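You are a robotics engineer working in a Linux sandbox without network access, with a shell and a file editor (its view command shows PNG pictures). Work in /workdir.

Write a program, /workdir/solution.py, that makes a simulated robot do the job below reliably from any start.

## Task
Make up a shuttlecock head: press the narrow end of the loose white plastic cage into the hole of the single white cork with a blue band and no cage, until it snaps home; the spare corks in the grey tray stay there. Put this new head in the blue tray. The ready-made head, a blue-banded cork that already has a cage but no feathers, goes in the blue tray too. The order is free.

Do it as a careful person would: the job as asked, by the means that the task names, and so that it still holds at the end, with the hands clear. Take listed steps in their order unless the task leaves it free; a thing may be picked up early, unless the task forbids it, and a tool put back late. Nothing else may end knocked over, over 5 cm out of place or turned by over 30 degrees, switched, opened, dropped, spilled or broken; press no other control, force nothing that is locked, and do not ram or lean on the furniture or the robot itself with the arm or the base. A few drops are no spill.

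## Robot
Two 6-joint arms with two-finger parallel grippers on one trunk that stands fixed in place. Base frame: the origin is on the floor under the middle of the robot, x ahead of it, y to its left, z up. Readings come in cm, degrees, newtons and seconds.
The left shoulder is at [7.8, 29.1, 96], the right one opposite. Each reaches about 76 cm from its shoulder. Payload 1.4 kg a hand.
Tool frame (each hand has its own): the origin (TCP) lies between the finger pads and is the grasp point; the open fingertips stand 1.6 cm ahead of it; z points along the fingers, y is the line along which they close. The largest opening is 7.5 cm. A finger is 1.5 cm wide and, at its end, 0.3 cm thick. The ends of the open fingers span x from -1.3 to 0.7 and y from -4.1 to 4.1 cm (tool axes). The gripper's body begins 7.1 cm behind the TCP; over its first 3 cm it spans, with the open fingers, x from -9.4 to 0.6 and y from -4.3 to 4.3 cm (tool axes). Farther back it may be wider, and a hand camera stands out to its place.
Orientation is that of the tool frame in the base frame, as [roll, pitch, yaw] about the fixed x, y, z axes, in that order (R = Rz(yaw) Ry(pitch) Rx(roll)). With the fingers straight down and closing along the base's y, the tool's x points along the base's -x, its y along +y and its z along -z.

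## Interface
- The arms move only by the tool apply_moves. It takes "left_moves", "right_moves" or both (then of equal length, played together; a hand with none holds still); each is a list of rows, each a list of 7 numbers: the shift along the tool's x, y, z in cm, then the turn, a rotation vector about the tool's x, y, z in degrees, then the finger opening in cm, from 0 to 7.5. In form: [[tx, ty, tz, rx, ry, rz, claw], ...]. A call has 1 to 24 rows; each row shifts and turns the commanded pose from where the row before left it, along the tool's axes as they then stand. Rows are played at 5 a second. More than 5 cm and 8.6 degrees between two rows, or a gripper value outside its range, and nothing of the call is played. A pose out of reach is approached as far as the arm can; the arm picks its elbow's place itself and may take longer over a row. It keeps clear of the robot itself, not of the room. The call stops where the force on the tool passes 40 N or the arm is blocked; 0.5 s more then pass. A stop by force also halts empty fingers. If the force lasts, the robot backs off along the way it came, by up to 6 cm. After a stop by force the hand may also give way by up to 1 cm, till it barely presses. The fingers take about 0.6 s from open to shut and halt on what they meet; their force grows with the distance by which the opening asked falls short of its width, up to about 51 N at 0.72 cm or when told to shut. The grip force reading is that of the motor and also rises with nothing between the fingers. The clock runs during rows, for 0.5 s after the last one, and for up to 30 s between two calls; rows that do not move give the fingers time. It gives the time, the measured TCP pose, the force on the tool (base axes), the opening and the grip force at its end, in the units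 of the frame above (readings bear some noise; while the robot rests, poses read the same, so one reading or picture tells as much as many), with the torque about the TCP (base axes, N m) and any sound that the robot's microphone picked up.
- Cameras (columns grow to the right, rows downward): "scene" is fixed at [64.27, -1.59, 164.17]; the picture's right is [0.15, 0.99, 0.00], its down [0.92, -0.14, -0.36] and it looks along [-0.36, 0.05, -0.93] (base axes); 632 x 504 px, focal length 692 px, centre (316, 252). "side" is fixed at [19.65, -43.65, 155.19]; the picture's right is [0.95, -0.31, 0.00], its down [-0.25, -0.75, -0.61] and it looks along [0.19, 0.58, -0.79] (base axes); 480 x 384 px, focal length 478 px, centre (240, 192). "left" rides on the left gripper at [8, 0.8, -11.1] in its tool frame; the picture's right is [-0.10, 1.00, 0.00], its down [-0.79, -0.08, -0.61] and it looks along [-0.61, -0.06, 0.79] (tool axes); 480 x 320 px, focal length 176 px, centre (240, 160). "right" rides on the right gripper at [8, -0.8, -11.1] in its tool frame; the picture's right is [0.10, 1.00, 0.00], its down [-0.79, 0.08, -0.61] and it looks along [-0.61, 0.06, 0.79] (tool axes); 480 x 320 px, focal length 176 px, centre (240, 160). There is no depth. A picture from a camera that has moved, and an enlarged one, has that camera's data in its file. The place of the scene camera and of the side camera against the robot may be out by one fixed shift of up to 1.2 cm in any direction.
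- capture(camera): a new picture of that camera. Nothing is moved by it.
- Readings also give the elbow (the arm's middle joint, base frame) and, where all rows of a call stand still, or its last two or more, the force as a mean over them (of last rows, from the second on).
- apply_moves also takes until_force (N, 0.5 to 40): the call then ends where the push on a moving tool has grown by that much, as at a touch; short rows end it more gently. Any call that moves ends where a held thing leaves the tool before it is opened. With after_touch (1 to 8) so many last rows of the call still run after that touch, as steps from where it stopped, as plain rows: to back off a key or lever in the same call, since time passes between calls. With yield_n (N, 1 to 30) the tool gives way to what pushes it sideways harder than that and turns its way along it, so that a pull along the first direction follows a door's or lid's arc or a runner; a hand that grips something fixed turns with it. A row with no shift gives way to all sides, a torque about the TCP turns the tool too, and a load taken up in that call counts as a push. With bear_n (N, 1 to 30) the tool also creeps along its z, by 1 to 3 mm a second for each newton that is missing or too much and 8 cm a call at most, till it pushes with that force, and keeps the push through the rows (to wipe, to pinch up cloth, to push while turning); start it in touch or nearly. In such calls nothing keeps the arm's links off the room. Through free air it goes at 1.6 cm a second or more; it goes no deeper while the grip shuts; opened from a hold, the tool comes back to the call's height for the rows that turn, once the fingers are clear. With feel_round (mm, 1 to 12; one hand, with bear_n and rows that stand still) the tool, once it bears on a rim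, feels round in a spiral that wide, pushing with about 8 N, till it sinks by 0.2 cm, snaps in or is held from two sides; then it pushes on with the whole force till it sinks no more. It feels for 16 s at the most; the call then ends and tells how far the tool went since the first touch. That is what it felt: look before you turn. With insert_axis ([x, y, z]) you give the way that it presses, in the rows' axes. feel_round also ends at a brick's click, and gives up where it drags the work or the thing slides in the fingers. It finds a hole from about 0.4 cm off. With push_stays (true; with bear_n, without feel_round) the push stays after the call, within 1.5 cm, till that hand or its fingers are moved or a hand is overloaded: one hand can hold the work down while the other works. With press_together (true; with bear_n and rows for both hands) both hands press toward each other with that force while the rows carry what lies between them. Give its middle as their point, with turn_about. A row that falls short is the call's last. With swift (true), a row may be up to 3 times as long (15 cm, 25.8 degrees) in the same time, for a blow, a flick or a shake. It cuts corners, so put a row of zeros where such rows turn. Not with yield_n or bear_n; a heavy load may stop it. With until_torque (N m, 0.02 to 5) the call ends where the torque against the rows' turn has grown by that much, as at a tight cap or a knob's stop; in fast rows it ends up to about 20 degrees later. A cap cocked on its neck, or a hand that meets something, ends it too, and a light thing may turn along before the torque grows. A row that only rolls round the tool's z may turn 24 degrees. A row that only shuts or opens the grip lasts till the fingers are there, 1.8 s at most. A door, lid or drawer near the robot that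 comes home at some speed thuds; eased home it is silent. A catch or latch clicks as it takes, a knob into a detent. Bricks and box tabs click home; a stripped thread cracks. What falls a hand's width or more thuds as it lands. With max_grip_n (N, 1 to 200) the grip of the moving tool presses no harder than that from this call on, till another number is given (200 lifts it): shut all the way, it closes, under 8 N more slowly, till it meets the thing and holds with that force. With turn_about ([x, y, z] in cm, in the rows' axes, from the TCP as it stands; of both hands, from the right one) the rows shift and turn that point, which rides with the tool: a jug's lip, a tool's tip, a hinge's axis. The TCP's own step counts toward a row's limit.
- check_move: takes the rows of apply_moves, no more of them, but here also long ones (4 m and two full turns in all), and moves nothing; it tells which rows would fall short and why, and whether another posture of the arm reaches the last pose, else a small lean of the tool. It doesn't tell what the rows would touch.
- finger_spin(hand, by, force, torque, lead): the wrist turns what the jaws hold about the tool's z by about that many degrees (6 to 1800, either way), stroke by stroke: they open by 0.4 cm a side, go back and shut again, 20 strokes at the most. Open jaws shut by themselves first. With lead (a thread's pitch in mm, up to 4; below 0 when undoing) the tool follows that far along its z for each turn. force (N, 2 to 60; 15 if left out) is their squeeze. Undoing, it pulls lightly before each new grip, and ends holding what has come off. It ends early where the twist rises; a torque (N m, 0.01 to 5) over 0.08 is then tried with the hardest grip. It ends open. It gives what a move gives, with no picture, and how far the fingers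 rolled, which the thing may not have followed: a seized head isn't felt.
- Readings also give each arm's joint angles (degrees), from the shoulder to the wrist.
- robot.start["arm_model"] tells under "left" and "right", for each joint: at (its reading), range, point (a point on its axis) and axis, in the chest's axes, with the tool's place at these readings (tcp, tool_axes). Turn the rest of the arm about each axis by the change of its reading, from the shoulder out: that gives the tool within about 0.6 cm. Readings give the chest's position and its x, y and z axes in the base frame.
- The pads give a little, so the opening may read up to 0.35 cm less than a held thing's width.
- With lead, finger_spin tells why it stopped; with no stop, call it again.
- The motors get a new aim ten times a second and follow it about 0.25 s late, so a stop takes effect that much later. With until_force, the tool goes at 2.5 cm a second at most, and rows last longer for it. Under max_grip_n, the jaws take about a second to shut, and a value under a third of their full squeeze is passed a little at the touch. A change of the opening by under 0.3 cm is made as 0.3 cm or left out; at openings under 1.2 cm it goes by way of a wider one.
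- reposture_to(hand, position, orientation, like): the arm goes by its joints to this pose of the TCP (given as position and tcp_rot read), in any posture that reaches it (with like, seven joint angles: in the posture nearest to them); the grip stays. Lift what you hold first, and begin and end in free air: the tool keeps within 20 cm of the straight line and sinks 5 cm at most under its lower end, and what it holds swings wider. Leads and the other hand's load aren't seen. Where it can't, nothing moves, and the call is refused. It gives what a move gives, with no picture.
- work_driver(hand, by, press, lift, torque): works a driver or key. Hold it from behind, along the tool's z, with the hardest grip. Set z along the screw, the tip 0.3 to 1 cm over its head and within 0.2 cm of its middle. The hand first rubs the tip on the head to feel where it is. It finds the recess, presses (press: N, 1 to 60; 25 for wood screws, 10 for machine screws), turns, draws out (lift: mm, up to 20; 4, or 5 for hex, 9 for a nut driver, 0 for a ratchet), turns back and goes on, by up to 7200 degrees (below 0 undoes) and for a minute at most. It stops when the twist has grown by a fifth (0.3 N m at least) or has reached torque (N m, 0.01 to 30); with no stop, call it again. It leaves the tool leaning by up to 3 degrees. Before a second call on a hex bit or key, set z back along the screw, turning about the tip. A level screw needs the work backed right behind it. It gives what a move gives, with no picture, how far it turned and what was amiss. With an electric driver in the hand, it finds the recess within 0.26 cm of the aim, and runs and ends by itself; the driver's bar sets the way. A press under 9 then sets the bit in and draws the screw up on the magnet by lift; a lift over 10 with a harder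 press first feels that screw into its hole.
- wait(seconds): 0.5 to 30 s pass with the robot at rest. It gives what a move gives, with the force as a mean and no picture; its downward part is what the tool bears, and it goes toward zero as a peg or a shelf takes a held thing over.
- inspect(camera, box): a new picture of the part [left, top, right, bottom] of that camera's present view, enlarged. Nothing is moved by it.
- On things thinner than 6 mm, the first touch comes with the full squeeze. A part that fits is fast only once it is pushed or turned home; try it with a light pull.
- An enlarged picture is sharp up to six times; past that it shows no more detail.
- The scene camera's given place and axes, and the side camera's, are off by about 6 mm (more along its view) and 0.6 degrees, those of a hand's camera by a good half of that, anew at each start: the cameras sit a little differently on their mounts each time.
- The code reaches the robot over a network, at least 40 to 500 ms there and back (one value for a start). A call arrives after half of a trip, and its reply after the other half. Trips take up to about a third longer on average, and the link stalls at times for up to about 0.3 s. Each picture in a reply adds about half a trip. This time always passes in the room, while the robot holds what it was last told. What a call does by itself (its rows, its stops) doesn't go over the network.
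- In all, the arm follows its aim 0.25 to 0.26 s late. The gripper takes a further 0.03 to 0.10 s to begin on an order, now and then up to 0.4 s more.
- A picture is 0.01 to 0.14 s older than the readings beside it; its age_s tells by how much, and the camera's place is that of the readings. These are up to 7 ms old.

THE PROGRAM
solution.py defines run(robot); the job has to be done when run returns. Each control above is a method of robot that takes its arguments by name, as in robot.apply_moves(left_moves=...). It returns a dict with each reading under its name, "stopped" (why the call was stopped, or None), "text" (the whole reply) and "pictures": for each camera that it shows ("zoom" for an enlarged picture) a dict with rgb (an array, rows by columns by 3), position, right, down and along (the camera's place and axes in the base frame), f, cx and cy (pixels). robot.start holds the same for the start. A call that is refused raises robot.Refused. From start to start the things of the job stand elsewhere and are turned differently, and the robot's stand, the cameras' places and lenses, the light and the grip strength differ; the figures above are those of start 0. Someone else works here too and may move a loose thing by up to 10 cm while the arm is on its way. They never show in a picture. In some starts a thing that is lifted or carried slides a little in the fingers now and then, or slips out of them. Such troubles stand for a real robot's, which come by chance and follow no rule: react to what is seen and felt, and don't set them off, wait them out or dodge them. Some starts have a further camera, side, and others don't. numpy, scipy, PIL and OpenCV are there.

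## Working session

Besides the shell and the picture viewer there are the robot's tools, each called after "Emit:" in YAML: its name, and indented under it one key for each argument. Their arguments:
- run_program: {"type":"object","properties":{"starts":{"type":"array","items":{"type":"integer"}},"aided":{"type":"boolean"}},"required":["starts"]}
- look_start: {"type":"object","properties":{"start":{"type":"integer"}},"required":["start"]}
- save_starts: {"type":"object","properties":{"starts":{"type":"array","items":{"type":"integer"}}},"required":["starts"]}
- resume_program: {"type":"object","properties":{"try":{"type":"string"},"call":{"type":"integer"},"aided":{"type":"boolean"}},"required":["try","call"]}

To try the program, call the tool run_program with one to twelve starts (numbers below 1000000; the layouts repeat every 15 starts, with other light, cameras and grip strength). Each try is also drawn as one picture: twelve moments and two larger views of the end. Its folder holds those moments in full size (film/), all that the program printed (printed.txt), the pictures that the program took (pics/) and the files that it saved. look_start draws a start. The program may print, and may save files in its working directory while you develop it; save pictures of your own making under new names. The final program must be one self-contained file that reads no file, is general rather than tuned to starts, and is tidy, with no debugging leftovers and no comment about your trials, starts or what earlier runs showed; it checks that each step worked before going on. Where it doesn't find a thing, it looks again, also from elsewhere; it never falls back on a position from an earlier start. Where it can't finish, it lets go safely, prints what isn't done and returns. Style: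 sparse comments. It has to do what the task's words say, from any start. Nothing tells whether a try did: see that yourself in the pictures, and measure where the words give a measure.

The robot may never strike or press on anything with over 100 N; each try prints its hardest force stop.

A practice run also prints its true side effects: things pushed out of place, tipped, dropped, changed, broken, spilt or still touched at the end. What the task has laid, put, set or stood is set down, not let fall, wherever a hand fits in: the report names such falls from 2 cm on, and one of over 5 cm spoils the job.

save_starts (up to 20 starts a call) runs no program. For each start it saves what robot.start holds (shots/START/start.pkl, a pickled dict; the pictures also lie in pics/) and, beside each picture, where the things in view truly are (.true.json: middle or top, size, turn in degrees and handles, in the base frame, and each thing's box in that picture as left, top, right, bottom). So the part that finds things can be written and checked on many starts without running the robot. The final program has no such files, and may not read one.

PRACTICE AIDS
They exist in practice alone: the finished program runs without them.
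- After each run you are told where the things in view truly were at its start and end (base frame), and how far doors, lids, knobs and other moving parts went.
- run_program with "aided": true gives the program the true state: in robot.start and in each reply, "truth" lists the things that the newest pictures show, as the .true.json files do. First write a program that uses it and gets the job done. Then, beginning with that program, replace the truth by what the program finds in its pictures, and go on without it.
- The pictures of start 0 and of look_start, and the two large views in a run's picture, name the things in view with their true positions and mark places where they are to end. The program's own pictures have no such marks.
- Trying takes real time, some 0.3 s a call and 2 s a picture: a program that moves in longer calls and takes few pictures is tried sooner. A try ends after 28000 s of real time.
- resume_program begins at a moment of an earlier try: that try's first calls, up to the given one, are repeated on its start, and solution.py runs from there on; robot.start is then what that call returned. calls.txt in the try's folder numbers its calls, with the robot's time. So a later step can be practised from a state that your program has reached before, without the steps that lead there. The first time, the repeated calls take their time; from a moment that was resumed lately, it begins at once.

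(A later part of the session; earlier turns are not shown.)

```bash
cd /workdir && cat src/b_arm.py src/e_plan.py
```

```text
# ---------------------------------------------------------------- arms

@lru_cache(None)
def hand_points(opening):
    """Points on the fingers, the gripper's body and its camera, in the tool's frame."""
    points = [(x, y, z) for x in (-9.4, -4.5, 0.6) for y in (-5, 0, 5) for z in (-7.1, -10)]
    points += [(8 + x, y, -11.1 + z) for x in (-2, 2) for y in (-3, 3) for z in (-2, 1)]
    for back, side, t in product((0, 0.8, 1.6, 2.5, 3.5, 5, 7), (-1, 1), (0, 0.33, 0.67, 1)):
        points += [(0.75 - t * (1.5 + back), side * (opening / 2 + thick), 1.6 - back) for thick in (0, 0.3 + 0.2 * back)]
    return np.array(points)


class Chain:
    """Kinematics of one arm in the base frame."""

    def __init__(self, start, side):
        m = start["arm_model"][side]
        chest, origin = np.array(start["chest axes"], float).T, np.array(start["chest position"], float)
        used = [i for i, (low, high) in enumerate(m["range"]) if high > low]
        self.q0 = np.array(m["at"], float)[used]
        self.low, self.high = np.array(m["range"], float)[used].T
        self.points = np.array(m["point"], float)[used] @ chest.T + origin
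        self.axes = np.array([unit(chest @ np.array(m["axis"][i], float)) for i in used])
        self.p0 = chest @ np.array(m["tcp"], float) + origin
        self.R0 = Rotation.from_matrix(chest @ np.array(m["tool_axes"], float).T).as_matrix()
        self.shoulder = flat(self.points[0])

    def forward(self, q):
        """The tool's pose, and its rates per degree of each joint."""
        R, shift, points, axes = np.eye(3), np.zeros(3), [], []
        for axis, point, change in zip(self.axes, self.points, q - self.q0):
            points.append(R @ point + shift)
            axes.append(R @ axis)
            R = R @ turn(axis * change)
            shift = points[-1] - R @ point
        p, axes = R @ self.p0 + shift, np.array(axes)
        return p, R @ self.R0, np.vstack([np.radians(np.cross(axes, p - np.array(points))).T, axes.T])

    def inverse(self, p, R):
        """Joint angles for a pose, and how far they stay from their ends (below 0: out of reach)."""
        q = np.array([-bearing(p - self.shoulder), 45, 95, 50, 90, 0.0])
        _, seed, rates = self.forward(q)
        q[5] = turn_of(swing(R[:, 2], seed[:, 2]) @ R @ seed.T) @ rates[3:, 5]
        for _ in range(14):
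            p1, R1, rates = self.forward(q)
            miss = np.r_[p - p1, turn_of(R @ R1.T)]
            if np.abs(miss).max() < 0.005:
                return q, float(min((q - self.low).min(), (self.high - q).min(), q[2] - 18))
            step = np.linalg.solve(rates.T @ rates + 1e-5 * np.eye(6), rates.T @ miss)
            q += step * min(1, 25 / np.abs(step).max())
            q[2] = max(q[2], 3.0)
        return q, -99.0

    def reaches(self, p, R, margin=2.0):
        return norm(flat(p) - self.shoulder) < 74 and self.inverse(p, R)[1] >= margin

    def nearest(self, p, R):
        """The point itself, or else the first one within reach on the way to the middle of the arm's range."""
        middle = self.shoulder + 32 * unit(flat(p) - self.shoulder) + UP * min(p[2], TABLE + 22)
        for point in np.linspace(p, middle, int(2 * norm(middle - p)) + 2):
            if self.reaches(point, R, 0.3):
                return point
        raise Setback("a pose is out of reach")


class Arm:
    """One arm, with its measured pose (p, R) and its commanded pose (aim, aim_R)."""

    def __init__(self, robot, side):
        self.robot, self.side, self.chain = robot, side, Chain(robot.start, side)
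        self.held, self.level, self.heard_snap = None, TABLE, False
        self.note(robot.start)
        self.aim, self.aim_R, self.claw = self.p, self.R, min(7.5, round(self.opening, 1))
        self.camera = Camera(robot, side, self)

    @property
    def load(self):
        """The held thing in the base frame."""
        return self.held and self.held.carried(self.p, self.R)

    def distance(self, point):
        return norm(flat(point) - self.chain.shoulder)

    def note(self, reply):
        self.p = np.array(reply[self.side + "_position"], float)
        self.R = Rotation.from_euler("xyz", reply[self.side + "_tcp_rot"], degrees=True).as_matrix()
        self.opening = reply[self.side + "_opening"]
        self.heard_snap |= any(line.startswith("heard") and "snap" in line for line in reply["text"].splitlines())
        self.reply = reply #DEV

    def play(self, poses, claw=None, hold=0, **options):
        """Runs through the poses, one a row."""
        self.claw = self.claw if claw is None else claw
        rows = []
        for p, R in poses:
            rows.append([*map(float, self.aim_R.T @ (p - self.aim)), *map(float, turn_of(self.aim_R.T @ R)), self.claw])
            self.aim, self.aim_R = p, R
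        rows += [[0, 0, 0, 0, 0, 0, self.claw]] * hold
        for i in range(0, len(rows), 24):
            reply = self.robot.apply_moves(**{self.side + "_moves": rows[i:i + 24]}, **options)
            self.note(reply)
            log_move(self, reply) #DEV
            if reply["stopped"] or "out of reach" in reply["text"]:
                self.aim, self.aim_R = self.p, self.R
                raise Setback(f"the {self.side} arm stopped: {reply['stopped'] or 'out of reach'}")

    def nudge(self, shift, twist=(0, 0, 0), step=1.5, **options):
        R = turn(twist) @ self.aim_R
        self.follow([(self.chain.nearest(self.aim + shift, R), R)], step, **options)

    def settle(self, p, R, near=0.12, tries=4):
        """Corrects the command until the measured pose is the wanted one."""
        for _ in range(tries):
            if norm(p - self.p) < near and norm(turn_of(R @ self.R.T)) < 1.0:
                break
            self.nudge(0.7 * (p - self.p), 0.7 * turn_of(R @ self.R.T))

    def travel(self, p, R, level, **options):
        """A long move by way of the joints, with the hand and its load kept above a level."""
        points = np.vstack([hand_points(self.claw)] + ([self.held.points()] if self.held else []))
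        p, q = self.chain.nearest(p, R), self.chain.inverse(self.aim, self.aim_R)[0]
        change = self.chain.inverse(p, R)[0] - q
        n = int(max(norm(p - self.aim) / 2.2, np.abs(change).max() / 5)) + 2
        poses = []
        for t in np.arange(1, n) / n:
            point, axes, _ = self.chain.forward(q + t * change)
            lowest = min(level - (points @ axes[2]).min(), self.aim[2] + 2.5 * t * n, p[2] + 2.5 * (1 - t) * n)
            point[2] = max(lowest, self.aim[2] + t * (p[2] - self.aim[2]))
            poses.append((self.chain.nearest(point, axes), axes))
        self.follow(poses + [(p, R)], **options)

    def follow(self, poses, step=3.0, **options):
        """Runs through the poses in straight lines, cut into rows."""
        rows, (p0, R0) = [], (self.aim, self.aim_R)
        for p, R in poses:
            twist = turn_of(R @ R0.T)
            n = int(max(norm(p - p0) / step, norm(twist) / min(4 * step, 8))) + 1
            rows += [(p0 + (p - p0) * t, turn(twist * t) @ R0) for t in np.arange(1, n + 1) / n]
            p0, R0 = p, R
        self.play(rows, **options)

    def creep(self, tip, shift):
        """Shifts a point of the tool with the elbow still, so that it does not skid outward when it meets something."""
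        q = self.chain.inverse(self.aim, self.aim_R)[0]
        _, R, rates = self.chain.forward(q)
        rates = rates[:3] + np.radians(np.cross(rates[3:].T, R @ tip).T)
        q[[0, 1, 3]] += np.linalg.solve(rates[:, [0, 1, 3]], shift)
        self.follow([self.chain.forward(q)[:2]], step=0.4)

    def feel_down(self, tip, way, most, step=0.25):
        """Lowers a point of the tool along a line until it is held up; tells whether it was."""
        start, lags = self.p + self.R @ tip, []
        for _ in range(int(most / step) + 4):
            gone = self.p + self.R @ tip - start
            lags.append((self.aim - self.p) @ way)
            if lags[-1] > min(max(0.5, min(lags)) + 0.6, max(0.5, np.median(lags[:3])) + 0.5):
                return True
            if gone @ way > most:
                break
            self.creep(tip, way * step - 0.5 * (gone - way * (gone @ way)))
        return False

    def grip(self, force):
        self.play([], claw=0.0, hold=7, max_grip_n=force)

    def give(self, tip, force):
        """How far the soft joints yield when a point of the tool pushes with this force."""
        _, R, rates = self.chain.forward(self.chain.inverse(self.p, self.R)[0])
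        return (np.degrees(rates[:3]).T @ force + rates[3:].T @ np.cross(R @ tip, force)) / 100 / JOINT_STIFFNESS

    def pushing(self, tip, way):
        """The force along a line that the joints' lag behind their command amounts to."""
        lag = self.chain.inverse(self.aim, self.aim_R)[0] - self.chain.inverse(self.p, self.R)[0]
        each = self.give(tip, way)[:3]
        return float(lag[:3] @ each / (each @ each))

    def push(self, tip, way, forces, step=2.5):
        """Pushes along a line with each of the forces in turn, and with none across it."""
        q, each = self.chain.inverse(self.p, self.R)[0], self.give(tip, way)
        self.follow([self.chain.forward(q + force * each)[:2] for force in forces], step)


# ---------------------------------------------------------------- planning

GRIP_AT = {"cork": -0.55, "cage": RING, "head": RING - 0.1}
WIDTH = {"cork": 2.65, "cage": 3.85, "head": 3.85}
SQUEEZE = {"cork": 15, "cage": 200, "head": 30}
SPARE = 1.8  # how much wider than a thing the fingers open
PAD = -0.2  # the middle of the pads on the tool's x


def first(items):
    return next(iter(items), None)


def posts_of(thing):
    """Upright cylinders (x, y, radius, height) that enclose a thing."""
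    if thing.kind == "tray":
        rim = [(a, b) for a in np.linspace(-1, 1, 9) for b in np.linspace(-1, 1, 7) if max(abs(a), abs(b)) == 1]
        return [(*(thing.p + thing.R[:, :2] @ (edge * (TRAY[:2] / 2 - 0.7)))[:2], 1.0, TRAY[2]) for edge in np.array(rim)]
    parts = {"cork": [(-1, 1.4)], "cage": [(0.5, 1.4), (2.6, 2.0)], "head": [(-1, 1.4), (0.8, 1.4), (2.6, 2.0)]}[thing.kind]
    return [(*thing.at(z)[:2], r, thing.points()[:, 2].max() - thing.bottom()) for z, r in parts]


def clearance(points, posts):
    """The least gap between points (heights from the table) and posts, over the last axis of points."""
    gap = np.full(points.shape[:-2], 9.0)
    for x, y, radius, height in posts:
        beside = np.hypot(points[..., 0] - x, points[..., 1] - y) - radius
        gap = np.minimum(gap, np.maximum(beside, points[..., 2] - height).min(-1))
    return gap


def carry_height(a, b, posts):
    """How high the bottom of a load has to be on the way from a to b."""
    way = np.linspace(a[:2], b[:2], 30)
    return 1.5 + max([0.3] + [h for x, y, r, h in posts if np.hypot(*(way - (x, y)).T).min() < r + 5 + 0.08 * norm(b - a)])


@dataclass
class Grasp:
    R: np.ndarray
    height: float  # the place on the thing's axis
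    depth: float  # where that place lies on the tool's z

    def pose(self, thing):
        across = self.R[:, 1]
        R = swing(across, across - thing.axis * (across @ thing.axis)) @ self.R
        return thing.at(self.height) - R @ [PAD, 0, self.depth], R


def way_out(R):
    """The direction nearest to straight up in which open fingers leave a thing."""
    return unit(UP - R[:, 1] * R[2, 1])


def grasps(arm, thing, posts, leans, cost=lambda grasp: 0):
    """The grasps of a thing that the arm reaches, the best first."""
    points, found = hand_points(WIDTH[thing.kind] + SPARE), []
    posts = [post for post in posts if norm(thing.p[:2] - post[:2]) < 16]
    level = unit(np.cross(thing.axis, UP)) if thing.tilt % 179 > 20 else unit(np.cross(thing.axis, thing.p - arm.chain.shoulder))
    for spin, lean in product(range(0, 360, 15 if thing.upright else 5), leans):
        across = turn(thing.axis * spin) @ level
        if abs(across[2]) > 0.45:
            continue
        down = -unit(UP - across * across[2])
        R = turn(across * -lean) @ np.column_stack([np.cross(across, down), across, down])
        grasp = Grasp(R, GRIP_AT[thing.kind], 0.2)
        low = grasp.pose(thing)[0][2] + (points @ R[2]).min() - thing.bottom()
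        grasp.depth += max(0, 0.45 - low) / -R[2, 2]
        if grasp.depth < 1.1:
            gap = clearance(points @ R.T + grasp.pose(thing)[0] - UP * thing.bottom(), posts)
            sideways = angle(flat(-R[:, 0]), flat(thing.p) - arm.chain.shoulder)
            found.append((cost(grasp) + 2 * grasp.depth + 4 * abs(across[2]) + sideways / 150 + 3 * max(0, 1.5 - gap), grasp))
    for _, grasp in sorted(found, key=lambda pair: pair[0]):
        p, R = grasp.pose(thing)
        if arm.chain.reaches(p, R, 6) and arm.chain.reaches(p + 3 * way_out(R), R, 3):
            yield grasp


def stances(held, standing):
    """Orientations of the hand in which to let go of its load."""
    if standing:
        R = swing(FINGERS_DOWN @ held.axis, UP) @ FINGERS_DOWN
        return [turn([0, 0, yaw]) @ R for yaw in range(0, 360, 15)]
    poses = [hand_pose(0, lean, bank) for lean in range(-30, 50, 10) for bank in (-20, -10, 0, 10, 20)]
    return [turn([0, 0, yaw]) @ R for R in poses for yaw in range(0, 360, 15)]


def placings(arm, held, spots, posts, standing=False, tray=None):
    """Poses of the hand that bring its load to rest on one of the spots (point, cost), the best first, each with its gap."""
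    hand, found = hand_points(WIDTH[held.kind] + SPARE), []
    load = held.points()[::7]
    places, costs = np.array([spot for spot, _ in spots]), np.array([cost for _, cost in spots])
    for R in stances(held, standing):
        origin = -flat(R @ held.middle) - UP * (held.points() @ R[2]).min()
        points = np.vstack([hand, load]) @ R.T + origin
        digs = max(0, 0.2 - points[:len(hand), 2].min())
        points = points[points[:, 2] < 6] + (places * (1, 1, 0))[:, None]
        gap = clearance(points, posts)
        if tray:
            inside = (TRAY[:2] / 2 - 0.4 - np.abs((points - flat(tray.p)) @ tray.R[:, :2])).min(-1)
            gap = np.minimum(gap, np.maximum(inside, points[..., 2] - TRAY[2]).min(-1))
        topple = 0 if standing else abs(angle(R @ held.axis, UP) - 80) / 35
        cost = costs + 4 * np.maximum(0, 1.6 - gap) + 4 * digs + topple + angle(R[:, 2], -UP) / 60 + norm(turn_of(R @ arm.aim_R.T)) / 150
        if digs < (0.2 if standing else 0.9):
            found += [(cost[i], places[i] + origin + UP * digs, R, gap[i]) for i in range(len(places))]
    for _, p, R, gap in sorted(found, key=lambda entry: entry[0]):
        wrist = norm(flat(p + R @ [-4.4, 0, -16.6]) - arm.chain.shoulder)
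        if wrist < 56 and arm.chain.reaches(p, R, 6) and arm.chain.reaches(p + UP * (5.0 if tray else 2.5), R, 2):
            yield p, R, gap
```

```bash
cd /workdir && cat src/f_job.py | head -330
```

```text
# ---------------------------------------------------------------- the job

SURE = {"cork": 0.85, "cage": 0.82, "head": 0.85, "tray": 0.72}
FINE, WIDE = ((50, 0.3), (100, 0.0)), ((20, 1.2), (32, 0.6), (50, 0.3), (100, 0.0))
PRESS_LEAN = 14  # puts the wrist in line with the cage
PRESS_FORCES = (9, 12, 15, 17, 19, 21, 23, 25, 27, 29, 31)
HEAD_AREA = 12.0


class Table:
    """What is known of the things on the table."""

    def __init__(self, arms):
        self.arms, self.things, self.spots = arms, [], []
        self.tray, self.contents, self.room = None, np.zeros((0, 3)), np.zeros((Plan.n, Plan.n))

    def found(self, kind):
        return sorted((thing for thing in self.things if thing.kind == kind), key=lambda thing: -thing.match)

    def forget(self, thing):
        self.things = [other for other in self.things if other is not thing]
        self.spots = [spot for spot in self.spots if norm(flat(thing.middle - spot)) > HALF[thing.kind]]

    def in_range(self, point):
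        return point[0] > 20 and min(arm.distance(point) for arm in self.arms) < 69

    def in_tray(self, point):
        return bool(self.tray) and (np.abs((point - self.tray.p) @ self.tray.R[:, :2]) < TRAY[:2] / 2 + 0.5).all()

    def posts(self, without=None):
        known = self.things + ([self.tray] if self.tray else [])
        strange = [spot for spot in self.spots if all(norm(flat(thing.middle - spot)) > HALF[thing.kind] for thing in known)]
        return [post for thing in known if thing is not without for post in posts_of(thing)] + [(x, y, 1.6, 2.6) for x, y, _ in strange]

    def free_spots(self, cost):
        """The best places on the open table, with their cost."""
        posts, spots = self.posts(), []
        for v, u in zip(*np.nonzero(self.room[::6, ::6] > 2.5)):
            spot = np.r_[Plan.corner + 6 * Plan.cell * np.array([u, v]), TABLE]
            gap = min([self.room[6 * v, 6 * u]] + [norm(spot[:2] - post[:2]) - post[2] for post in posts])
            if gap > 2.5 and self.in_range(spot):
                spots.append((spot, cost(spot) + max(0, 6.5 - gap)))
        return sorted(spots, key=lambda pair: pair[1])[:25]

    def scan(self, camera):
        """Adds what one camera shows."""
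        picture = camera.whole()
        plan = Plan(picture, TABLE + 1.5)
        if not self.tray:
            trays = [fit(picture, tray, ((40, 2), (70, 1))) for tray in find_trays(picture) if self.in_range(tray.p)]
            best = max(trays, key=lambda tray: tray.match, default=None)
            if best and best.match > SURE["tray"]:
                self.tray = levelled(onto_table(picture, best), TABLE)
                self.contents = tray_contents(picture, self.tray)
        loads = [arm.load for arm in self.arms if arm.held]
        spots = [spot for spot in plan.spots() if self.in_range(spot) and not self.in_tray(spot)
                 and all(norm(flat(load.middle - spot)) > 5 for load in loads)][:24]
        if not camera.arm:
            self.spots = self.spots or spots
            self.room = np.maximum(self.room, plan.room())
        for spot in spots:
            if any(norm(flat(thing.middle - spot)) < (6 if camera.arm else 3.3) for thing in self.things):
                continue
            guess = recognise(picture, spot, 2.0)
            if guess and fit(picture, guess, ((40, 0.5),)).match > 0.55:
                close = camera.close_up(guess.middle, 6.5)
                thing = onto_table(close, fit(close, recognise(close, flat(guess.middle) + UP * TABLE, 1.5) or guess))
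                log('  candidate', camera.name, thing) #DEV
                resting = min(abs(thing.tilt - tilt) for tilt in RESTING[thing.kind]) < 15
                new = all(norm(thing.middle - other.middle) > 2.4 for other in self.things + loads)
                if thing.match > SURE[thing.kind] and resting and new and not self.in_tray(thing.middle):
                    self.things.append(thing)


class Job:
    def __init__(self, robot):
        self.arms = [Arm(robot, side) for side in ("left", "right")]
        self.fixed = [Camera(robot, name) for name in sorted(robot.start["pictures"]) if name not in ("left", "right")]
        self.table, self.vertical = Table(self.arms), UP
        self.laid, self.regrasps, self.begun = 0, 0, False

    @property
    def snapped(self):
        return any(arm.heard_snap for arm in self.arms)

    def nearest_arms(self, point):
        return sorted(self.arms, key=lambda arm: arm.distance(point))

    # -- looking

    def park(self, arm):
        """Takes a hand out of the cameras' view; a loaded one stays low."""
        outward = np.sign(arm.chain.shoulder[1])
        if arm.held:
            aside = arm.chain.shoulder + 36 * heading(-8 * outward)
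            plan = self.placing(arm, False, lambda spot: 0.3 * norm(flat(spot) - aside))
            return self.carry(arm, *plan, 2.5)
        goal = arm.chain.shoulder + 27 * heading(25 * outward) + UP * (TABLE + 22)
        if norm(goal - arm.aim) > 1:
            if arm.aim[2] < TABLE + 10:
                arm.nudge(way_out(arm.R) * (TABLE + 10 - arm.aim[2]), step=2.0)
            arm.travel(goal, hand_pose(-40 * outward), TABLE + 8, claw=7.5)

    def heads_in_tray(self):
        area = len(self.table.contents) * Plan.cell ** 2 / HEAD_AREA
        return 0 if area < 0.3 else 2 if area > (1.15 if self.laid > 1 else 1.5) else 1

    def accounted_for(self):
        kinds = [thing.kind for thing in self.table.things + [arm.held for arm in self.arms if arm.held]]
        pairs = not self.snapped and "cork" in kinds and "cage" in kinds
        return bool(self.table.tray) and kinds.count("head") + self.heads_in_tray() + pairs >= 2

    def survey(self):
        """Looks over the table, from more and more places until everything is accounted for."""
        for arm in self.arms:
            self.park(arm)
        self.table = Table(self.arms)
        free = [arm for arm in self.arms if not arm.held]
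        for camera in self.fixed + [arm.camera for arm in free]:
            self.table.scan(camera)
            if self.accounted_for():
                return
        for arm in free if len(free) == 2 else []:
            outward = np.sign(arm.chain.shoulder[1])
            for yaw, reach, lean in ((-55, 36, 0), (-25, 46, 15), (10, 38, 0)):
                goal = arm.chain.shoulder + reach * heading(yaw * outward) + UP * (TABLE + 15)
                arm.travel(goal, hand_pose(yaw * outward, lean), TABLE + 10)
                self.table.scan(arm.camera)
                if self.accounted_for():
                    return
            self.park(arm)

    def closer_look(self, arm, thing):
        """Finds a thing again with the hand's camera."""
        picture = arm.camera.close_up(thing.middle, 8.5)
        place = flat(thing.middle) + UP * arm.level
        seen = fit(picture, thing.moved(UP * (arm.level - thing.bottom())), WIDE[:2], arm.load)
        if seen.match < SURE[thing.kind]:
            seen = recognise(picture, place, 4.0, [thing.kind]) or seen
        seen = fit(arm.camera.close_up(seen.middle, HALF[seen.kind] + 1.2), seen, other=arm.load)
        log('  closer', seen) #DEV
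        if seen.match < SURE[thing.kind] or angle(seen.axis, thing.axis) > 18 or abs(seen.bottom() - TABLE) > 2.5:
            raise Setback(f"the {thing.kind} is not where it was")
        return seen

    def track(self, arm, thing):
        seen = fit(arm.camera.close_up(thing.middle, HALF[thing.kind] + 1.2), thing)
        log('  track', seen, 'shift', seen.middle - thing.middle) #DEV
        if seen.match < 0.72 or norm(seen.middle - thing.middle) > 1.5:
            raise Setback(f"the {thing.kind} has moved")
        return seen

    def check_held(self, arm):
        """Measures how the load sits in the hand."""
        if arm.opening < 1.0:
            raise Setback(f"the {arm.held.kind} has slipped out")
        picture = arm.camera.close_up(arm.load.middle, HALF[arm.held.kind] + 1.6)
        tries = []
        for shift, pivot in product(((0, 0, 0), (0, 0, 1.2), (1.2, 0, 0), (-1.2, 0, 0)), (0, 30, -30)):
            tries.append(fit(picture, arm.held.moved(shift, (0, pivot, 0)).carried(arm.p, arm.R), WIDE))
            if tries[-1].match > 0.8:
                break
        seen = max(tries, key=lambda thing: thing.match).seen_from(arm.p, arm.R)
        log('  held', seen, 'grip at', seen.at(GRIP_AT[seen.kind]), len(tries), 'spin', bearing(seen.R[:, 0]) % 22.5, 'o', arm.opening) #DEV
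        if seen.match > 0.6 and norm(seen.middle - arm.held.middle) < 3 and abs(seen.middle[1]) < 1.2:
            arm.held = seen
            return True
        return False

    # -- handling

    def pick(self, arm, thing, grasp):
        self.park(self.arms[arm is self.arms[0]])
        p, R = grasp.pose(thing)
        arm.travel(p + 7.5 * way_out(R), R, TABLE + 8, claw=7.5)
        arm.camera.whole()
        seen = self.closer_look(arm, thing)
        p, R = grasp.pose(seen)
        if not arm.chain.reaches(p, R, 1.5) or norm(flat(seen.middle - thing.middle)) > 4:
            raise Setback(f"the {thing.kind} has moved")
        arm.nudge(p + 3.5 * way_out(R) - arm.p, turn_of(R @ arm.R.T), claw=WIDTH[thing.kind] + SPARE)
        for back in (1.2, 0.0):
            seen = self.track(arm, seen)
            p, R = grasp.pose(seen)
            arm.settle(p + (back + 1.8) * way_out(R), R, near=0.5, tries=2 if back else 0)
            arm.nudge(p + back * way_out(R) - arm.p, turn_of(R @ arm.R.T), step=0.7)
        arm.settle(p, R, near=0.2, tries=3)
        arm.grip(SQUEEZE[thing.kind])
        if not -0.7 < arm.opening - WIDTH[thing.kind] < 0.35:
            raise Setback(f"the fingers missed the {thing.kind}")
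        arm.held, arm.level = seen.seen_from(arm.p, arm.R), seen.bottom()
        log('  picked; level', arm.level, 'mount', arm.camera.offsets[-1:]) #DEV
        self.vertical = seen.axis if seen.upright else UP
        self.table.forget(thing)
        arm.nudge(2.6 * UP)
        self.check_held(arm)

    def carry(self, arm, p, R, above):
        """Brings the load to a height above the pose in which it would rest."""
        level = arm.level + carry_height(arm.p, p, self.table.posts()) + 0.6
        rise = level - arm.held.carried(arm.aim, arm.aim_R).bottom()
        if rise > 0.2:
            arm.nudge(UP * rise)
        arm.travel(p + UP * max(above, level - arm.held.carried(p, R).bottom()), R, level)

    def lower(self, arm, p, R):
        """Lowers the load to a pose, and on until something bears it."""
        arm.settle(p + UP * max(1.5, arm.p[2] - p[2]), R, near=0.4, tries=2)
        arm.nudge(p + 1.5 * UP - arm.p, turn_of(R @ arm.R.T), step=0.8)
        touched = arm.feel_down(arm.held.middle, -UP, arm.p[2] - p[2] + 1.8)
        log('  touched', touched, 'above nominal', arm.p[2] - p[2]) #DEV
        if not touched:
            raise Setback(f"nothing bears the {arm.held.kind}")

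    def release(self, arm):
        width, middle, arm.held = arm.opening, arm.held.middle, None
        arm.creep(middle, 0.4 * UP)
        for more in (0.5, SPARE):
            arm.play([], claw=round(min(7.5, width + more), 2), hold=2)
        arm.nudge(6 * way_out(arm.R), step=1.0)

    def placing(self, arm, standing, cost):
        """A pose that rests the load on the open table, standing if that is wanted and the hand can do it."""
        spots = [(flat(spot) + UP * arm.level, c) for spot, c in self.table.free_spots(cost)]
        for upright in (standing, False) if spots else ():
            for p, R, _ in placings(arm, arm.held, spots, self.table.posts(), upright):
                return p, R
        raise Setback("there is no free place on the table")

    def stand_on_table(self, arm, standing, cost):
        for _ in range(3):
            p, R = self.placing(arm, standing, cost)
            before = arm.held
            self.carry(arm, p, R, 2.0)
            self.check_held(arm)
            if angle(before.axis, arm.held.axis) < 8:
                break
        if arm.held.carried(p, R).upright:
            R = swing(R @ arm.held.axis, self.vertical) @ R
        self.lower(arm, p + UP * (arm.level - arm.held.carried(p, R).bottom()), R)

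    def set_down(self, arm, home):
        """Puts the load where the home arm can work on it: a head lying, a part standing."""
        def cost(spot):
            reach = home.distance(spot)
            return 0.6 * (max(0, reach - 45) if arm.held.kind == "head" else max(0, reach - 40, 34 - reach)) + 0.08 * norm(spot - arm.p)

        self.stand_on_table(arm, arm.held.kind != "head", cost)
        self.release(arm)

    # -- the tray

    def tray_placing(self, arm, tray):
        contents = self.table.contents[::max(1, len(self.table.contents) // 30)]
        posts = [(*(tray.p + tray.R @ cell)[:2], 0.6, 3.0) for cell in contents]
        away = np.sign((tray.p - arm.chain.shoulder) @ tray.R[:, 0])
        spots = [(tray.p + tray.R @ [u, v, 0.3], 0.0 if posts else 0.7 * max(0, 3.0 - abs(u)) - 0.05 * u * away)
                 for u in np.arange(-4, 4.1, 0.8) for v in np.arange(-2, 2.1, 1.0)]
        return first(placings(arm, arm.held, spots, posts, tray=tray))

    def deliver(self, arm):
        """Lays the held head in the tray, or on the table for the arm that is nearer to it."""
        nearer = self.nearest_arms(self.table.tray.p)[0]
        plan = self.tray_placing(arm, self.table.tray)
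        log('  tray plan', plan and (plan[0], turn_of(plan[1] @ FINGERS_DOWN), plan[2])) #DEV
        if not plan or plan[2] < 1.0 and nearer is not arm:
            return self.set_down(arm, nearer)
        self.carry(arm, *plan[:2], TRAY[2] + 1.0)
        self.check_held(arm)
        guess = self.table.tray.moved(UP * (arm.level - TABLE))
        tray = fit(arm.camera.whole(), guess, ((30, 3), (60, 1.5)), arm.load)
        log('  tray by hand', tray, 'shift', tray.p - guess.p) #DEV
        if tray.match < SURE["tray"] or norm(tray.p - guess.p) > 5:
            raise Setback("the tray is not where it was")
        tray = levelled(tray, tray.p[2])
        plan = self.tray_placing(arm, tray)
        if not plan:
            return self.set_down(arm, nearer)
        p, R, _ = plan
        log('  tray plan', p, turn_of(R @ FINGERS_DOWN), plan[2]) #DEV
        arm.travel(p + UP * (TRAY[2] + 1.0), R, tray.p[2] + TRAY[2] + 1.3)
        self.lower(arm, p, R)
        self.laid += 1
        self.release(arm)

    def fetch(self, head):
        nearest = self.nearest_arms(head.p)[0]
        for arm in self.nearest_arms(self.table.tray.p):
            for steepest in (15, 40) if arm is nearest else (15,):
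                leans = range(-steepest, steepest + 1, 5)
                grasp = first(grasps(arm, head, self.table.posts(head), leans, lambda g: angle(g.R[:, 2], -UP) / 20))
                if grasp:
                    return self.pick(arm, head, grasp)
        raise Setback("the head is out of reach")

    # -- the new head

    def press_pose(self, arm, cork):
        """A clear pose of the hand over the cork, near enough for the arm to be steady."""
        for aside in (0, -20, 20, -40, 40) if cork.upright and 27 < arm.distance(cork.p) < 44.5 else ():
            R = hand_pose(bearing(cork.p - arm.chain.shoulder) + aside, PRESS_LEAN)
            p = flat(cork.p) + UP * (TABLE + CORK + RING) - R @ [PAD, 0, 0.2]
            if arm.chain.reaches(p, R, 10) and clearance(hand_points(4.0) @ R.T + p - UP * TABLE, self.table.posts(cork)) > 0.5:
                return R
        return None

    def well_held(self, arm):
        x, _, z = arm.held.at(RING)
        lean = np.degrees(np.arctan2(-arm.held.axis[0], -arm.held.axis[2]))
        slack = 1 + 0.3 * self.regrasps
        return abs(x - PAD) < 0.55 * slack and abs(z) < 0.7 * slack and abs(arm.held.axis[1]) < 0.08 * slack and abs(lean - 12) < 10 * slack

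    def line_up(self, arm, cork):
        """Brings the peg to just above the hole, watching both in the same picture; gives the cork's pose."""
        up = cork.axis
        for step in range(16):
            picture = arm.camera.close_up((arm.load.at(1.0) + cork.p) / 2, 3.6 + norm(arm.load.p - cork.p) / 3)
            cage = fit(picture, arm.load, FINE)
            if cage.match < 0.7 or angle(cage.axis, arm.load.axis) > 4:
                raise Setback("the cage has moved in the hand")
            arm.held = cage.seen_from(arm.p, arm.R)
            cork = fit(picture, cork, FINE, cage)
            if cork.match < 0.7 or angle(cork.axis, up) > 8:
                raise Setback("the cork has moved")
            tip = cage.at(-PEG)
            gap = (tip - cork.p) @ up
            if gap > 1.2:
                up = unit(up + cork.axis)
            aside, twist = cork.p + up * gap - tip, turn_of(swing(cage.axis, up))
            log('  line', f'gap {gap:.2f}', 'aside', aside, 'twist', twist, f'm {cage.match:.2f} {cork.match:.2f}') #DEV
```

```bash
cd /workdir && cat src/f_job.py | tail -n +331; cat dev/devlib.py; cat show.sh
```

```text
            if gap < 0.5 and norm(aside) < 0.07 + 0.005 * step:
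                return Thing("cork", cork.p, swing(cork.axis, up) @ cork.R)
            drop = np.clip(gap - 0.33, -0.5, 0.5 if gap > 1 else 0.25)
            if gap > 1.2 or norm(twist) > 3:
                arm.nudge(aside - up * drop - np.cross(np.radians(twist), tip - arm.p), twist)
            else:
                arm.creep(arm.held.at(-PEG), 0.8 * aside - up * drop)
        raise Setback("the peg does not come over the hole")

    def seat(self, arm, cork):
        """Feels the peg into the hole under a light load; tells whether it went in."""
        tip, way, stuck = arm.held.at(-PEG), -cork.axis, 0
        for _ in range(18):
            gone = arm.load.at(-PEG) - cork.p
            depth, force = gone @ way, arm.pushing(tip, way)
            aside = gone - way * depth
            log('  seat', f'depth {depth:.2f} force {force:.1f} aside', aside) #DEV
            if self.snapped or depth > 0.27 and force > 3.0 and norm(aside) < 0.35:
                return True
            if norm(aside) > 0.8 or depth > 1.0:
                break
            stuck += force > 2.6
            probe = 0.12 * heading(130 * stuck) * (stuck > 2)
            shift = 0.8 * (probe - aside) + way * (0.2 if force < 3.3 else -0.1 if force > 4.5 else 0)
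            arm.creep(tip, shift - 0.07 * unit(flat(arm.p) - arm.chain.shoulder) * (2 < force < 3.3))
        return False

    def in_line(self, arm):
        """Whether the cork sits square under the held cage, and that stands upright."""
        picture = arm.camera.close_up(arm.load.at(0.3), 4.0)
        cage = fit(picture, arm.load.taken_for("cage"), FINE)
        cork = fit(picture, cage.taken_for("cork").moved(-0.12 * cage.axis), FINE, cage)
        log('  in line', cage.seen_from(arm.p, arm.R), 'cork', cork.seen_from(cage.p, cage.R), 'tilt', angle(cage.axis, self.vertical)) #DEV
        if cage.match > 0.7:
            arm.held = cage.seen_from(arm.p, arm.R).taken_for(arm.held.kind)
        square = angle(cork.axis, cage.axis) < 6 and norm(cork.p - cage.p) < 0.35
        return min(cage.match, cork.match) > 0.6 and square and angle(cage.axis, self.vertical) < 9

    def press(self, arm):
        """Short pushes along the cage, each harder than the last, until it snaps."""
        for force in PRESS_FORCES:
            if self.snapped or not self.in_line(arm):
                break
            arm.push(arm.held.at(-CORK), -arm.load.axis, (force, force, 4))
            log('  pushed', force, 'snap', self.snapped) #DEV
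        arm.push(arm.held.at(-CORK), -arm.load.axis, (0,), step=0.7)

    def lift_off(self, arm):
        """Raises the cage, and sees whether the cork comes along."""
        arm.nudge(arm.p + 2.6 * self.vertical - arm.aim, step=0.6)
        head = fit(arm.camera.close_up(arm.load.at(0.5), 5.0), arm.load.taken_for("head"), FINE)
        joined = head.match > 0.75 and norm(head.p - arm.load.p) < 0.5
        log('  lift off', head.seen_from(arm.p, arm.R), joined) #DEV
        arm.held = arm.held.taken_for("head" if joined or self.snapped else "cage")
        return arm.held.kind == "head"

    def assemble(self, arm, cork, R):
        """Presses the held cage into the cork."""
        self.begun = True
        R = swing(R @ arm.held.axis, self.vertical) @ R
        self.carry(arm, flat(cork.p) + UP * (arm.level + CORK) - R @ arm.held.at(-PEG), R, 3.0)
        self.check_held(arm)
        if not self.well_held(arm):
            raise Setback("the cage has slid in the fingers")
        seen = cork
        for _ in range(4):
            seen = self.closer_look(arm, seen)
            if not seen.upright or norm(flat(seen.p - cork.p)) > 3.5:
                raise Setback("the cork has moved")
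            self.vertical = seen.axis
            R = swing(arm.load.axis, seen.axis) @ arm.R
            arm.nudge(seen.at(2.0) - R @ arm.held.at(-PEG) - arm.p, turn_of(R @ arm.R.T), step=0.8)
            if self.seat(arm, self.line_up(arm, seen)):
                self.press(arm)
            if self.lift_off(arm):
                return self.table.forget(cork)
        raise Setback("the cage does not go into the cork")

    def bring(self, thing, home):
        """Picks up a part that lies or stands badly, so that it can be stood up."""
        def leaning(grasp):
            return max(angle(grasp.R[:, 2], -UP), angle(grasp.R[:, 2], -thing.axis) * (thing.tilt < 120)) / 10

        for arm in self.nearest_arms(thing.p):
            grasp = first(grasps(arm, thing, self.table.posts(thing), range(-40, 45, 5), leaning))
            if grasp:
                self.pick(arm, thing, grasp)
                return self.set_down(arm, home)
        raise Setback(f"the {thing.kind} is out of reach")

    def make_head(self, cork, cage):
        home = self.nearest_arms((cork.p + cage.p) / 2)[0]
        if self.press_pose(home, cork) is None:
            return self.bring(cork, home)
        grasp = cage.upright and first(grasps(home, cage, self.table.posts(cage), [PRESS_LEAN]))
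        if not grasp:
            return self.bring(cage, home)
        self.pick(home, cage, grasp)

    # -- the whole

    def go_on_with(self, arm):
        """Takes a held thing to where it belongs."""
        cork = first(self.table.found("cork"))
        if arm.held.kind == "cage" and cork:
            R = self.press_pose(arm, cork)
            if R is not None and self.well_held(arm):
                self.assemble(arm, cork, R)
            else:
                self.regrasps += R is not None
        if arm.held.kind == "head" and self.begun and not self.snapped and self.heads_in_tray():
            self.stand_on_table(arm, True, lambda spot: 0.6 * abs(arm.distance(spot) - 37) + 0.08 * norm(spot - arm.p))
            self.press(arm)
            self.lift_off(arm)
            if not self.snapped:
                raise Setback("the cage does not snap home")
        if arm.held.kind == "head" and self.table.tray:
            self.deliver(arm)
        else:
            self.set_down(arm, arm)

    def step(self):
        """Looks, and does the next thing; tells whether the job is done."""
        self.survey()
        log('SURVEY', *self.table.things, self.table.tray, 'area', len(self.table.contents) / 16) #DEV
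        head, cork, cage = (first(self.table.found(kind)) for kind in ("head", "cork", "cage"))
        if not any(arm.held for arm in self.arms):
            if not self.table.tray:
                raise Setback("the blue tray was not found")
            if self.snapped and self.heads_in_tray() == 2:
                return True
            if head:
                self.fetch(head)
            elif cork and cage and not self.snapped:
                self.make_head(cork, cage)
            else:
                raise Setback("a part was not found")
        for arm in self.arms:
            if arm.held:
                self.go_on_with(arm)
        return False

    def recover(self):
        """Eases off whatever a hand was doing."""
        for arm in self.arms:
            if arm.opening < 1.0:
                arm.held = None
            if not arm.held and arm.claw == 0:
                arm.play([], claw=round(min(7.5, max(arm.opening + SPARE, 4.0)), 2), hold=3)
            if arm.held:
                arm.follow([(arm.p, arm.R)])
                arm.nudge(UP * max(0, arm.level + 4 - arm.load.bottom()), step=0.7)
                self.check_held(arm)


def run(robot):
    job, setbacks = Job(robot), 0
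    for _ in range(12):
        try:
            if job.step():
                break
        except Setback as setback:
            print("SETBACK", setback)
            log("SETBACK", setback) #DEV
            setbacks += 1
            if setbacks > 4:
                break
            job.recover()
    finish(job) #DEV
import pickle, time
np.set_printoptions(precision=2,suppress=True,linewidth=200)
OUT=open('log.txt','w');CLOCK=[0];LAST=['']
def fmt(t):
    if isinstance(t,Thing):
        return f"<{t.kind} {t.middle} t{angle(t.axis,UP):.0f} y{bearing(t.axis if t.kind!='tray' else t.R[:,0]):.0f} m{t.match:.2f}>"
    return f'{t:.2f}' if isinstance(t,float) else str(t)
def log(*a): print(*map(fmt,a),file=OUT,flush=True)
def log_move(s,r):
    CLOCK[0]=r['time']
    extra=[l for l in r['text'].split('\n') if not l.startswith(('left_','right_','chest','time')) and 'joints allow' not in l]
    log(f"    [{r['time']:.1f}] {s.side[0]} p{s.p} lag{s.p-s.aim} Fz{r[s.side+'_contact_force'][2]} o{s.opening} {r['stopped'] or ''} {extra or ''}")
def log_truth(r,names=('blue-banded cork','stalk frame','head cork')):
    s='; '.join(f"{t['name'][:4]} {t['centre']} y{t['yaw']:.0f} t{t['tilt']}" for t in r.get('truth',[]) if t['name'] in names)
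    if s and s!=LAST[0]:log('      truth:',s)
    LAST[0]=s or LAST[0]
def finish(job): print('END laid',job.laid,'in tray',job.heads_in_tray(),'area',len(job.table.contents)/16,'snapped',job.snapped,'t',CLOCK[0],'cpu',round(time.process_time()))
def proj(p,X):
    d=np.asarray(X,float)-p['position']
    z=d@p['along']
    return np.stack([p['cx']+p['f']*(d@p['right'])/z,p['cy']+p['f']*(d@p['down'])/z],-1)
def things(r,name): return [t for t in r.get('truth',[]) if t['name']==name]
# show.sh runs/NNN_startK : the log without plain moves and repeated truth
grep -v '^    \[.* o[0-9.]*  $' $1/log.txt | grep -v '^      truth' | cut -c1-${2:-170}
```

```bash
cd /workdir && ls runs | tail -8; bash show.sh runs/018_start0 150 | head -150
```

```text
014_start3
014_start8
015_start0
015_start3
016_start0
017_start0
018_start0
018_start3
  candidate scene <head [58.01 18.24 76.56] t80 y83 m0.97>
  candidate scene <cork [53.09  9.72 76.58] t0 y162 m0.98>
  candidate scene <cage [45.32 20.36 77.12] t1 y148 m0.97>
SURVEY <head [58.01 18.24 76.56] t80 y83 m0.97> <cork [53.09  9.72 76.58] t0 y162 m0.98> <cage [45.32 20.36 77.12] t1 y148 m0.97> <tray [ 37.29 -15.85
  closer <head [57.88 17.96 76.86] t81 y83 m0.93>
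  track <head [57.77 17.88 76.79] t82 y83 m0.93> shift [-0.11 -0.08 -0.08]
  track <head [57.68 17.86 76.74] t82 y83 m0.92> shift [-0.09 -0.02 -0.04]
  picked; level 75.22 mount [array([-0.01,  0.01,  0.1 ])]
  held <head [-2.57 -0.02  0.25] t98 y-0 m0.89> grip at [-0.15 -0.03 -0.09] 1 spin 2.86 o 3.76
  tray plan (array([ 35.39, -15.1 ,  77.26]), array([-15.69, -15.69, -89.  ]), np.float64(1.1872614163455482))
  held <head [ 2.35  0.35 -6.53] t149 y-6 m0.00> grip at [ 3.62  0.23 -8.62] 12 spin 5.93 o 3.76
  tray by hand <tray [ 37.03 -17.32  77.06] t1 y19 m0.95> shift [-0.28 -1.45 -0.16]
  tray plan [ 35.12 -16.55  77.32] [-15.69 -15.69 -89.  ] 1.20
  touched True above nominal 0.31
  candidate scene <cork [53.09  9.72 76.58] t0 y148 m0.98>
  candidate scene <cage [45.32 20.36 77.12] t1 y143 m0.98>
  candidate scene <head [28.11 46.86 76.53] t82 y-95 m-0.02>
SURVEY <cork [53.09  9.72 76.58] t0 y148 m0.98> <cage [45.32 20.36 77.12] t1 y143 m0.98> <tray [ 38.16 -15.83  77.  ] t0 y20 m0.84> area 14.31
  closer <cork [53.13  9.22 76.97] t2 y-145 m0.99>
  track <cork [52.98  9.13 76.91] t2 y-159 m0.99> shift [-0.15 -0.09 -0.06]
  track <cork [52.79  9.23 76.92] t2 y-149 m0.99> shift [-0.18  0.1   0.01]
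  picked; level 75.34 mount [array([-0.01,  0.02,  0.09])]
  held <cork [-0.14 -0.01  0.24] t179 y159 m0.98> grip at [-0.15 -0.01  0.09] 1 spin 14.13 o 2.61
  held <cork [-0.15 -0.02  0.24] t179 y156 m0.98> grip at [-0.15 -0.02  0.09] 1 spin 14.13 o 2.61
  touched True above nominal -0.17
  candidate scene <cork [41.49 11.36 76.58] t3 y158 m0.98>
  candidate scene <cage [45.33 20.36 77.12] t1 y150 m0.97>
SURVEY <cork [41.49 11.36 76.58] t3 y158 m0.98> <cage [45.33 20.36 77.12] t1 y150 m0.97> <tray [ 38.15 -15.83  77.  ] t0 y20 m0.84> area 14.50
  closer <cage [45.04 19.78 77.29] t1 y-168 m0.99>
  track <cage [44.94 19.79 77.26] t1 y-163 m0.99> shift [-0.09  0.01 -0.04]
  track <cage [44.86 19.8  77.29] t1 y-159 m0.99> shift [-0.08  0.01  0.04]
  picked; level 75.17 mount [array([-0.02,  0.02,  0.11])]
  held <cage [ 0.22 -0.03  1.7 ] t167 y180 m0.98> grip at [-0.15 -0.03  0.09] 1 spin 8.51 o 3.83
  held <cage [ 0.21 -0.02  1.71] t167 y-180 m0.97> grip at [-0.16 -0.02  0.1 ] 1 spin 9.04 o 3.83
  closer <cork [41.07 10.74 76.82] t0 y124 m0.98>
  line gap 2.31 aside [-0.07 -0.36  0.  ] twist [-0.38  0.22 -0.  ] m 0.96 0.98
  line gap 2.37 aside [-0.2   0.08 -0.  ] twist [ 0.23  0.36 -0.  ] m 0.97 0.99
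  line gap 2.06 aside [-0.14  0.26 -0.  ] twist [0.48 0.18 0.  ] m 0.97 0.99
  line gap 1.71 aside [-0.19  0.32 -0.  ] twist [0.53 0.27 0.  ] m 0.95 0.98
  line gap 1.04 aside [0.07 0.08 0.  ] twist [0.1  0.01 0.  ] m 0.92 0.95
  line gap 0.73 aside [0.03 0.1  0.  ] twist [ 0.06 -0.1   0.  ] m 0.91 0.94
  line gap 0.38 aside [0.09 0.08 0.  ] twist [-0.08 -0.43 -0.  ] m 0.90 0.93
  line gap 0.38 aside [0.09 0.08 0.  ] twist [-0.05 -0.46 -0.  ] m 0.91 0.93
  line gap 0.33 aside [0.13 0.06 0.  ] twist [-0.09 -0.49 -0.  ] m 0.90 0.92
  line gap 0.24 aside [-0.15  0.03 -0.  ] twist [ 0.09 -0.05  0.  ] m 0.90 0.93
  line gap 0.27 aside [-0.13  0.01 -0.  ] twist [-0.04 -0.12 -0.  ] m 0.90 0.93
  line gap 0.20 aside [-0.03 -0.05 -0.  ] twist [-0.08 -0.22 -0.  ] m 0.90 0.92
  seat depth -0.20 force 0.8 aside [0.03 0.05 0.  ]
  seat depth -0.08 force 1.1 aside [-0.3   0.11 -0.  ]
  seat depth -0.04 force 1.8 aside [-0.18  0.19 -0.  ]
  seat depth -0.03 force 2.6 aside [-0.12  0.05 -0.  ]
  seat depth 0.00 force 3.3 aside [-0.04  0.07 -0.  ]
  seat depth -0.01 force 3.3 aside [0.02 0.03 0.  ]
  seat depth 0.38 force 1.7 aside [0.06 0.04 0.  ]
  seat depth 0.41 force 2.4 aside [ 0.34 -0.07  0.  ]
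  seat depth 0.39 force 3.2 aside [ 0.3  -0.13  0.  ]
  in line <cage [ 0.29 -0.04  1.6 ] t167 y180 m0.94> cork <cork [ 0.01 -0.   -0.82] t1 y118 m0.79> tilt 0.52
  pushed 9 snap False
  in line <cage [ 0.32 -0.04  1.58] t167 y180 m0.93> cork <cork [ 0.06 -0.02 -0.85] t1 y117 m0.79> tilt 0.64
  pushed 12 snap False
  in line <cage [ 0.32 -0.03  1.57] t167 y180 m0.93> cork <cork [ 0.06 -0.02 -0.82] t1 y127 m0.79> tilt 0.70
  pushed 15 snap False
  in line <cage [ 0.32 -0.04  1.58] t167 y180 m0.93> cork <cork [ 0.09 -0.02 -0.87] t1 y133 m0.79> tilt 0.77
  pushed 17 snap False
  in line <cage [ 0.32 -0.04  1.57] t167 y180 m0.93> cork <cork [ 0.08 -0.03 -0.86] t1 y126 m0.79> tilt 0.84
    [199.2] l p[41.06 10.74 80.74] lag[ 0.71 -0.44  0.88] Fz1.0 o3.83  ['heard: snap']
  pushed 19 snap True
  lift off <head [ 0.44 -0.03  2.55] t167 y179 m0.80> True
  tray plan (array([ 41.17, -14.88,  80.52]), array([-16.88, -14.87,  27.87]), np.float64(1.4338572682608124))
  held <head [ 5.69  0.14 -5.6 ] t149 y-121 m0.02> grip at [ 5.04 -0.94 -7.7 ] 12 spin 10.57 o 3.83
  tray by hand <tray [ 37.66 -16.96  77.24] t0 y20 m0.86> shift [-0.51 -1.13  0.07]
  tray plan [ 40.68 -16.01  80.76] [-16.88 -14.87  27.87] 1.43
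  touched True above nominal 0.71
SURVEY <tray [ 38.17 -15.85  77.  ] t0 y20 m0.77> area 26.38
```

```bash
cd /workdir && bash show.sh runs/018_start3 170 | head -40; ls runs/018_start3 runs/018_start3/pics | head -50; cat t10.py
```

```text
  candidate scene <head [56.5  11.3  76.59] t80 y84 m0.96>
  candidate scene <cork [40.76  6.33 76.58] t2 y139 m0.98>
  candidate scene <cage [42.99 41.93 76.76] t85 y-54 m0.53>
  candidate scene <cage [41.73 43.83 77.16] t8 y-54 m0.38>
  candidate scene <cage [42.99 41.93 76.75] t85 y-54 m0.54>
  candidate scene <cage [44.04 13.23 77.13] t1 y90 m0.98>
SURVEY <head [56.5  11.3  76.59] t80 y84 m0.96> <cork [40.76  6.33 76.58] t2 y139 m0.98> <cage [44.04 13.23 77.13] t1 y90 m0.98> <tray [ 36.27 -21.96  77.  ] t0 y36 m0.92
  closer <head [58.37 11.53 77.36] t82 y83 m0.97>
SETBACK the head has moved
  candidate scene <head [56.5  11.3  76.59] t80 y84 m0.96>
  candidate scene <cork [40.76  6.33 76.58] t2 y139 m0.98>
  candidate scene <cage [41.7  43.84 77.16] t8 y-56 m0.37>
  candidate scene <cage [42.97 41.91 76.75] t85 y-54 m0.52>
  candidate scene <cage [42.99 41.93 76.75] t85 y-54 m0.54>
  candidate scene <cage [44.04 13.23 77.13] t1 y91 m0.98>
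SURVEY <head [56.5  11.3  76.59] t80 y84 m0.96> <cork [40.76  6.33 76.58] t2 y139 m0.98> <cage [44.04 13.23 77.13] t1 y91 m0.98> <tray [ 36.27 -21.96  77.  ] t0 y36 m0.92
  closer <head [58.35 11.56 77.38] t82 y83 m0.97>
SETBACK the head has moved
  candidate scene <head [56.5  11.3  76.58] t80 y84 m0.96>
  candidate scene <cork [40.76  6.33 76.58] t2 y136 m0.98>
  candidate scene <cage [41.72 43.84 77.16] t9 y-55 m0.37>
  candidate scene <cage [42.99 41.95 76.77] t85 y-54 m0.54>
  candidate scene <cage [43.   41.93 76.76] t85 y-54 m0.54>
  candidate scene <cage [44.04 13.23 77.13] t1 y95 m0.98>
SURVEY <head [56.5  11.3  76.58] t80 y84 m0.96> <cork [40.76  6.33 76.58] t2 y136 m0.98> <cage [44.04 13.23 77.13] t1 y95 m0.98> <tray [ 36.26 -21.95  77.  ] t0 y36 m0.92
  closer <head [58.37 11.47 77.39] t82 y83 m0.97>
SETBACK the head has moved
  candidate scene <head [56.5  11.3  76.59] t80 y84 m0.96>
  candidate scene <cork [40.76  6.33 76.58] t2 y136 m0.98>
  candidate scene <cage [41.71 43.84 77.16] t9 y-56 m0.37>
  candidate scene <cage [42.99 41.93 76.76] t85 y-54 m0.54>
  candidate scene <cage [42.99 41.92 76.76] t85 y-54 m0.54>
  candidate scene <cage [44.04 13.23 77.13] t1 y96 m0.98>
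  candidate scene <cage [ 61.54 -24.7   76.84] t88 y3 m0.54>
SURVEY <head [56.5  11.3  76.59] t80 y84 m0.96> <cork [40.76  6.33 76.58] t2 y136 m0.98> <cage [44.04 13.23 77.13] t1 y96 m0.98> <tray [ 35.88 -21.99  77.  ] t0 y134 m0.9
  closer <head [58.36 11.53 77.34] t82 y83 m0.97>
SETBACK the head has moved
  candidate scene <head [56.5  11.3  76.59] t80 y84 m0.96>
  candidate scene <cork [40.75  6.33 76.58] t2 y129 m0.98>
  candidate scene <cage [41.71 43.83 77.16] t9 y-55 m0.37>
runs/018_start3:
calls.txt
film
film.png
log.txt
pics
printed.txt
solution.py

runs/018_start3/pics:
000_left.json
000_left.png
000_right.json
000_right.png
000_scene.json
000_scene.png
000_side.json
000_side.png
004_scene.json
004_scene.png
005_zoom.json
005_zoom.png
006_zoom.json
006_zoom.png
007_zoom.json
007_zoom.png
008_zoom.json
008_zoom.png
009_zoom.json
009_zoom.png
010_zoom.json
010_zoom.png
014_left.json
014_left.png
015_zoom.json
015_zoom.png
016_zoom.json
016_zoom.png
021_scene.json
021_scene.png
022_zoom.json
022_zoom.png
023_zoom.json
023_zoom.png
024_zoom.json
024_zoom.png
025_zoom.json
025_zoom.png
026_zoom.json
026_zoom.png
import sys,os,pickle
os.chdir('/workdir/v');exec(open('/workdir/solution.py').read())
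tiles=[]
for i in range(20):
    s=pickle.load(open(f'/workdir/shots/{i}/start.pkl','rb'));pic=s['pictures']['scene']
    tr=sorted([fit(pic,t,((40,2),(70,1))) for t in find_trays(pic)],key=lambda t:-t.match)
    if not tr: print(i,'none');continue
    t=levelled(onto_table(pic,tr[0]),TABLE);c=tray_contents(pic,t)
    u,v=proj(pic,t.middle).astype(int);im=np.pad(pic['rgb'],((80,80),(80,80),(0,0)))[v:v+160,u:u+160].copy()
    im=cv2.resize(im,None,fx=1.6,fy=1.6)
    for q in proj(pic,t.p+c@t.R.T+1.6*UP) if len(c) else []:cv2.circle(im,tuple(((q-(u-80,v-80))*1.6).astype(int)),0,(255,0,0))
    cv2.putText(im,f'{i} {t.match:.2f} {len(c)/16:.1f}',(3,15),0,.5,(255,255,0));tiles.append(im)
while len(tiles)%5:tiles.append(0*tiles[0])
cv2.imwrite('trays.png',np.vstack([np.hstack(tiles[i:i+5]) for i in range(0,len(tiles),5)])[...,::-1])
```

```bash
cd /workdir && ls runs/018_start0/pics/*scene.png; python3 -c "
import cv2,numpy as np,glob
a=cv2.imread('runs/018_start3/pics/004_scene.png')
f=sorted(glob.glob('runs/018_start0/pics/*_scene.png'))
b=cv2.imread(f[-1])
cv2.imwrite('v/two.png',np.hstack([a,b]))
"
```

```text
runs/018_start0/pics/000_scene.png
runs/018_start0/pics/004_scene.png
runs/018_start0/pics/053_scene.png
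runs/018_start0/pics/103_scene.png
runs/018_start0/pics/198_scene.png
```

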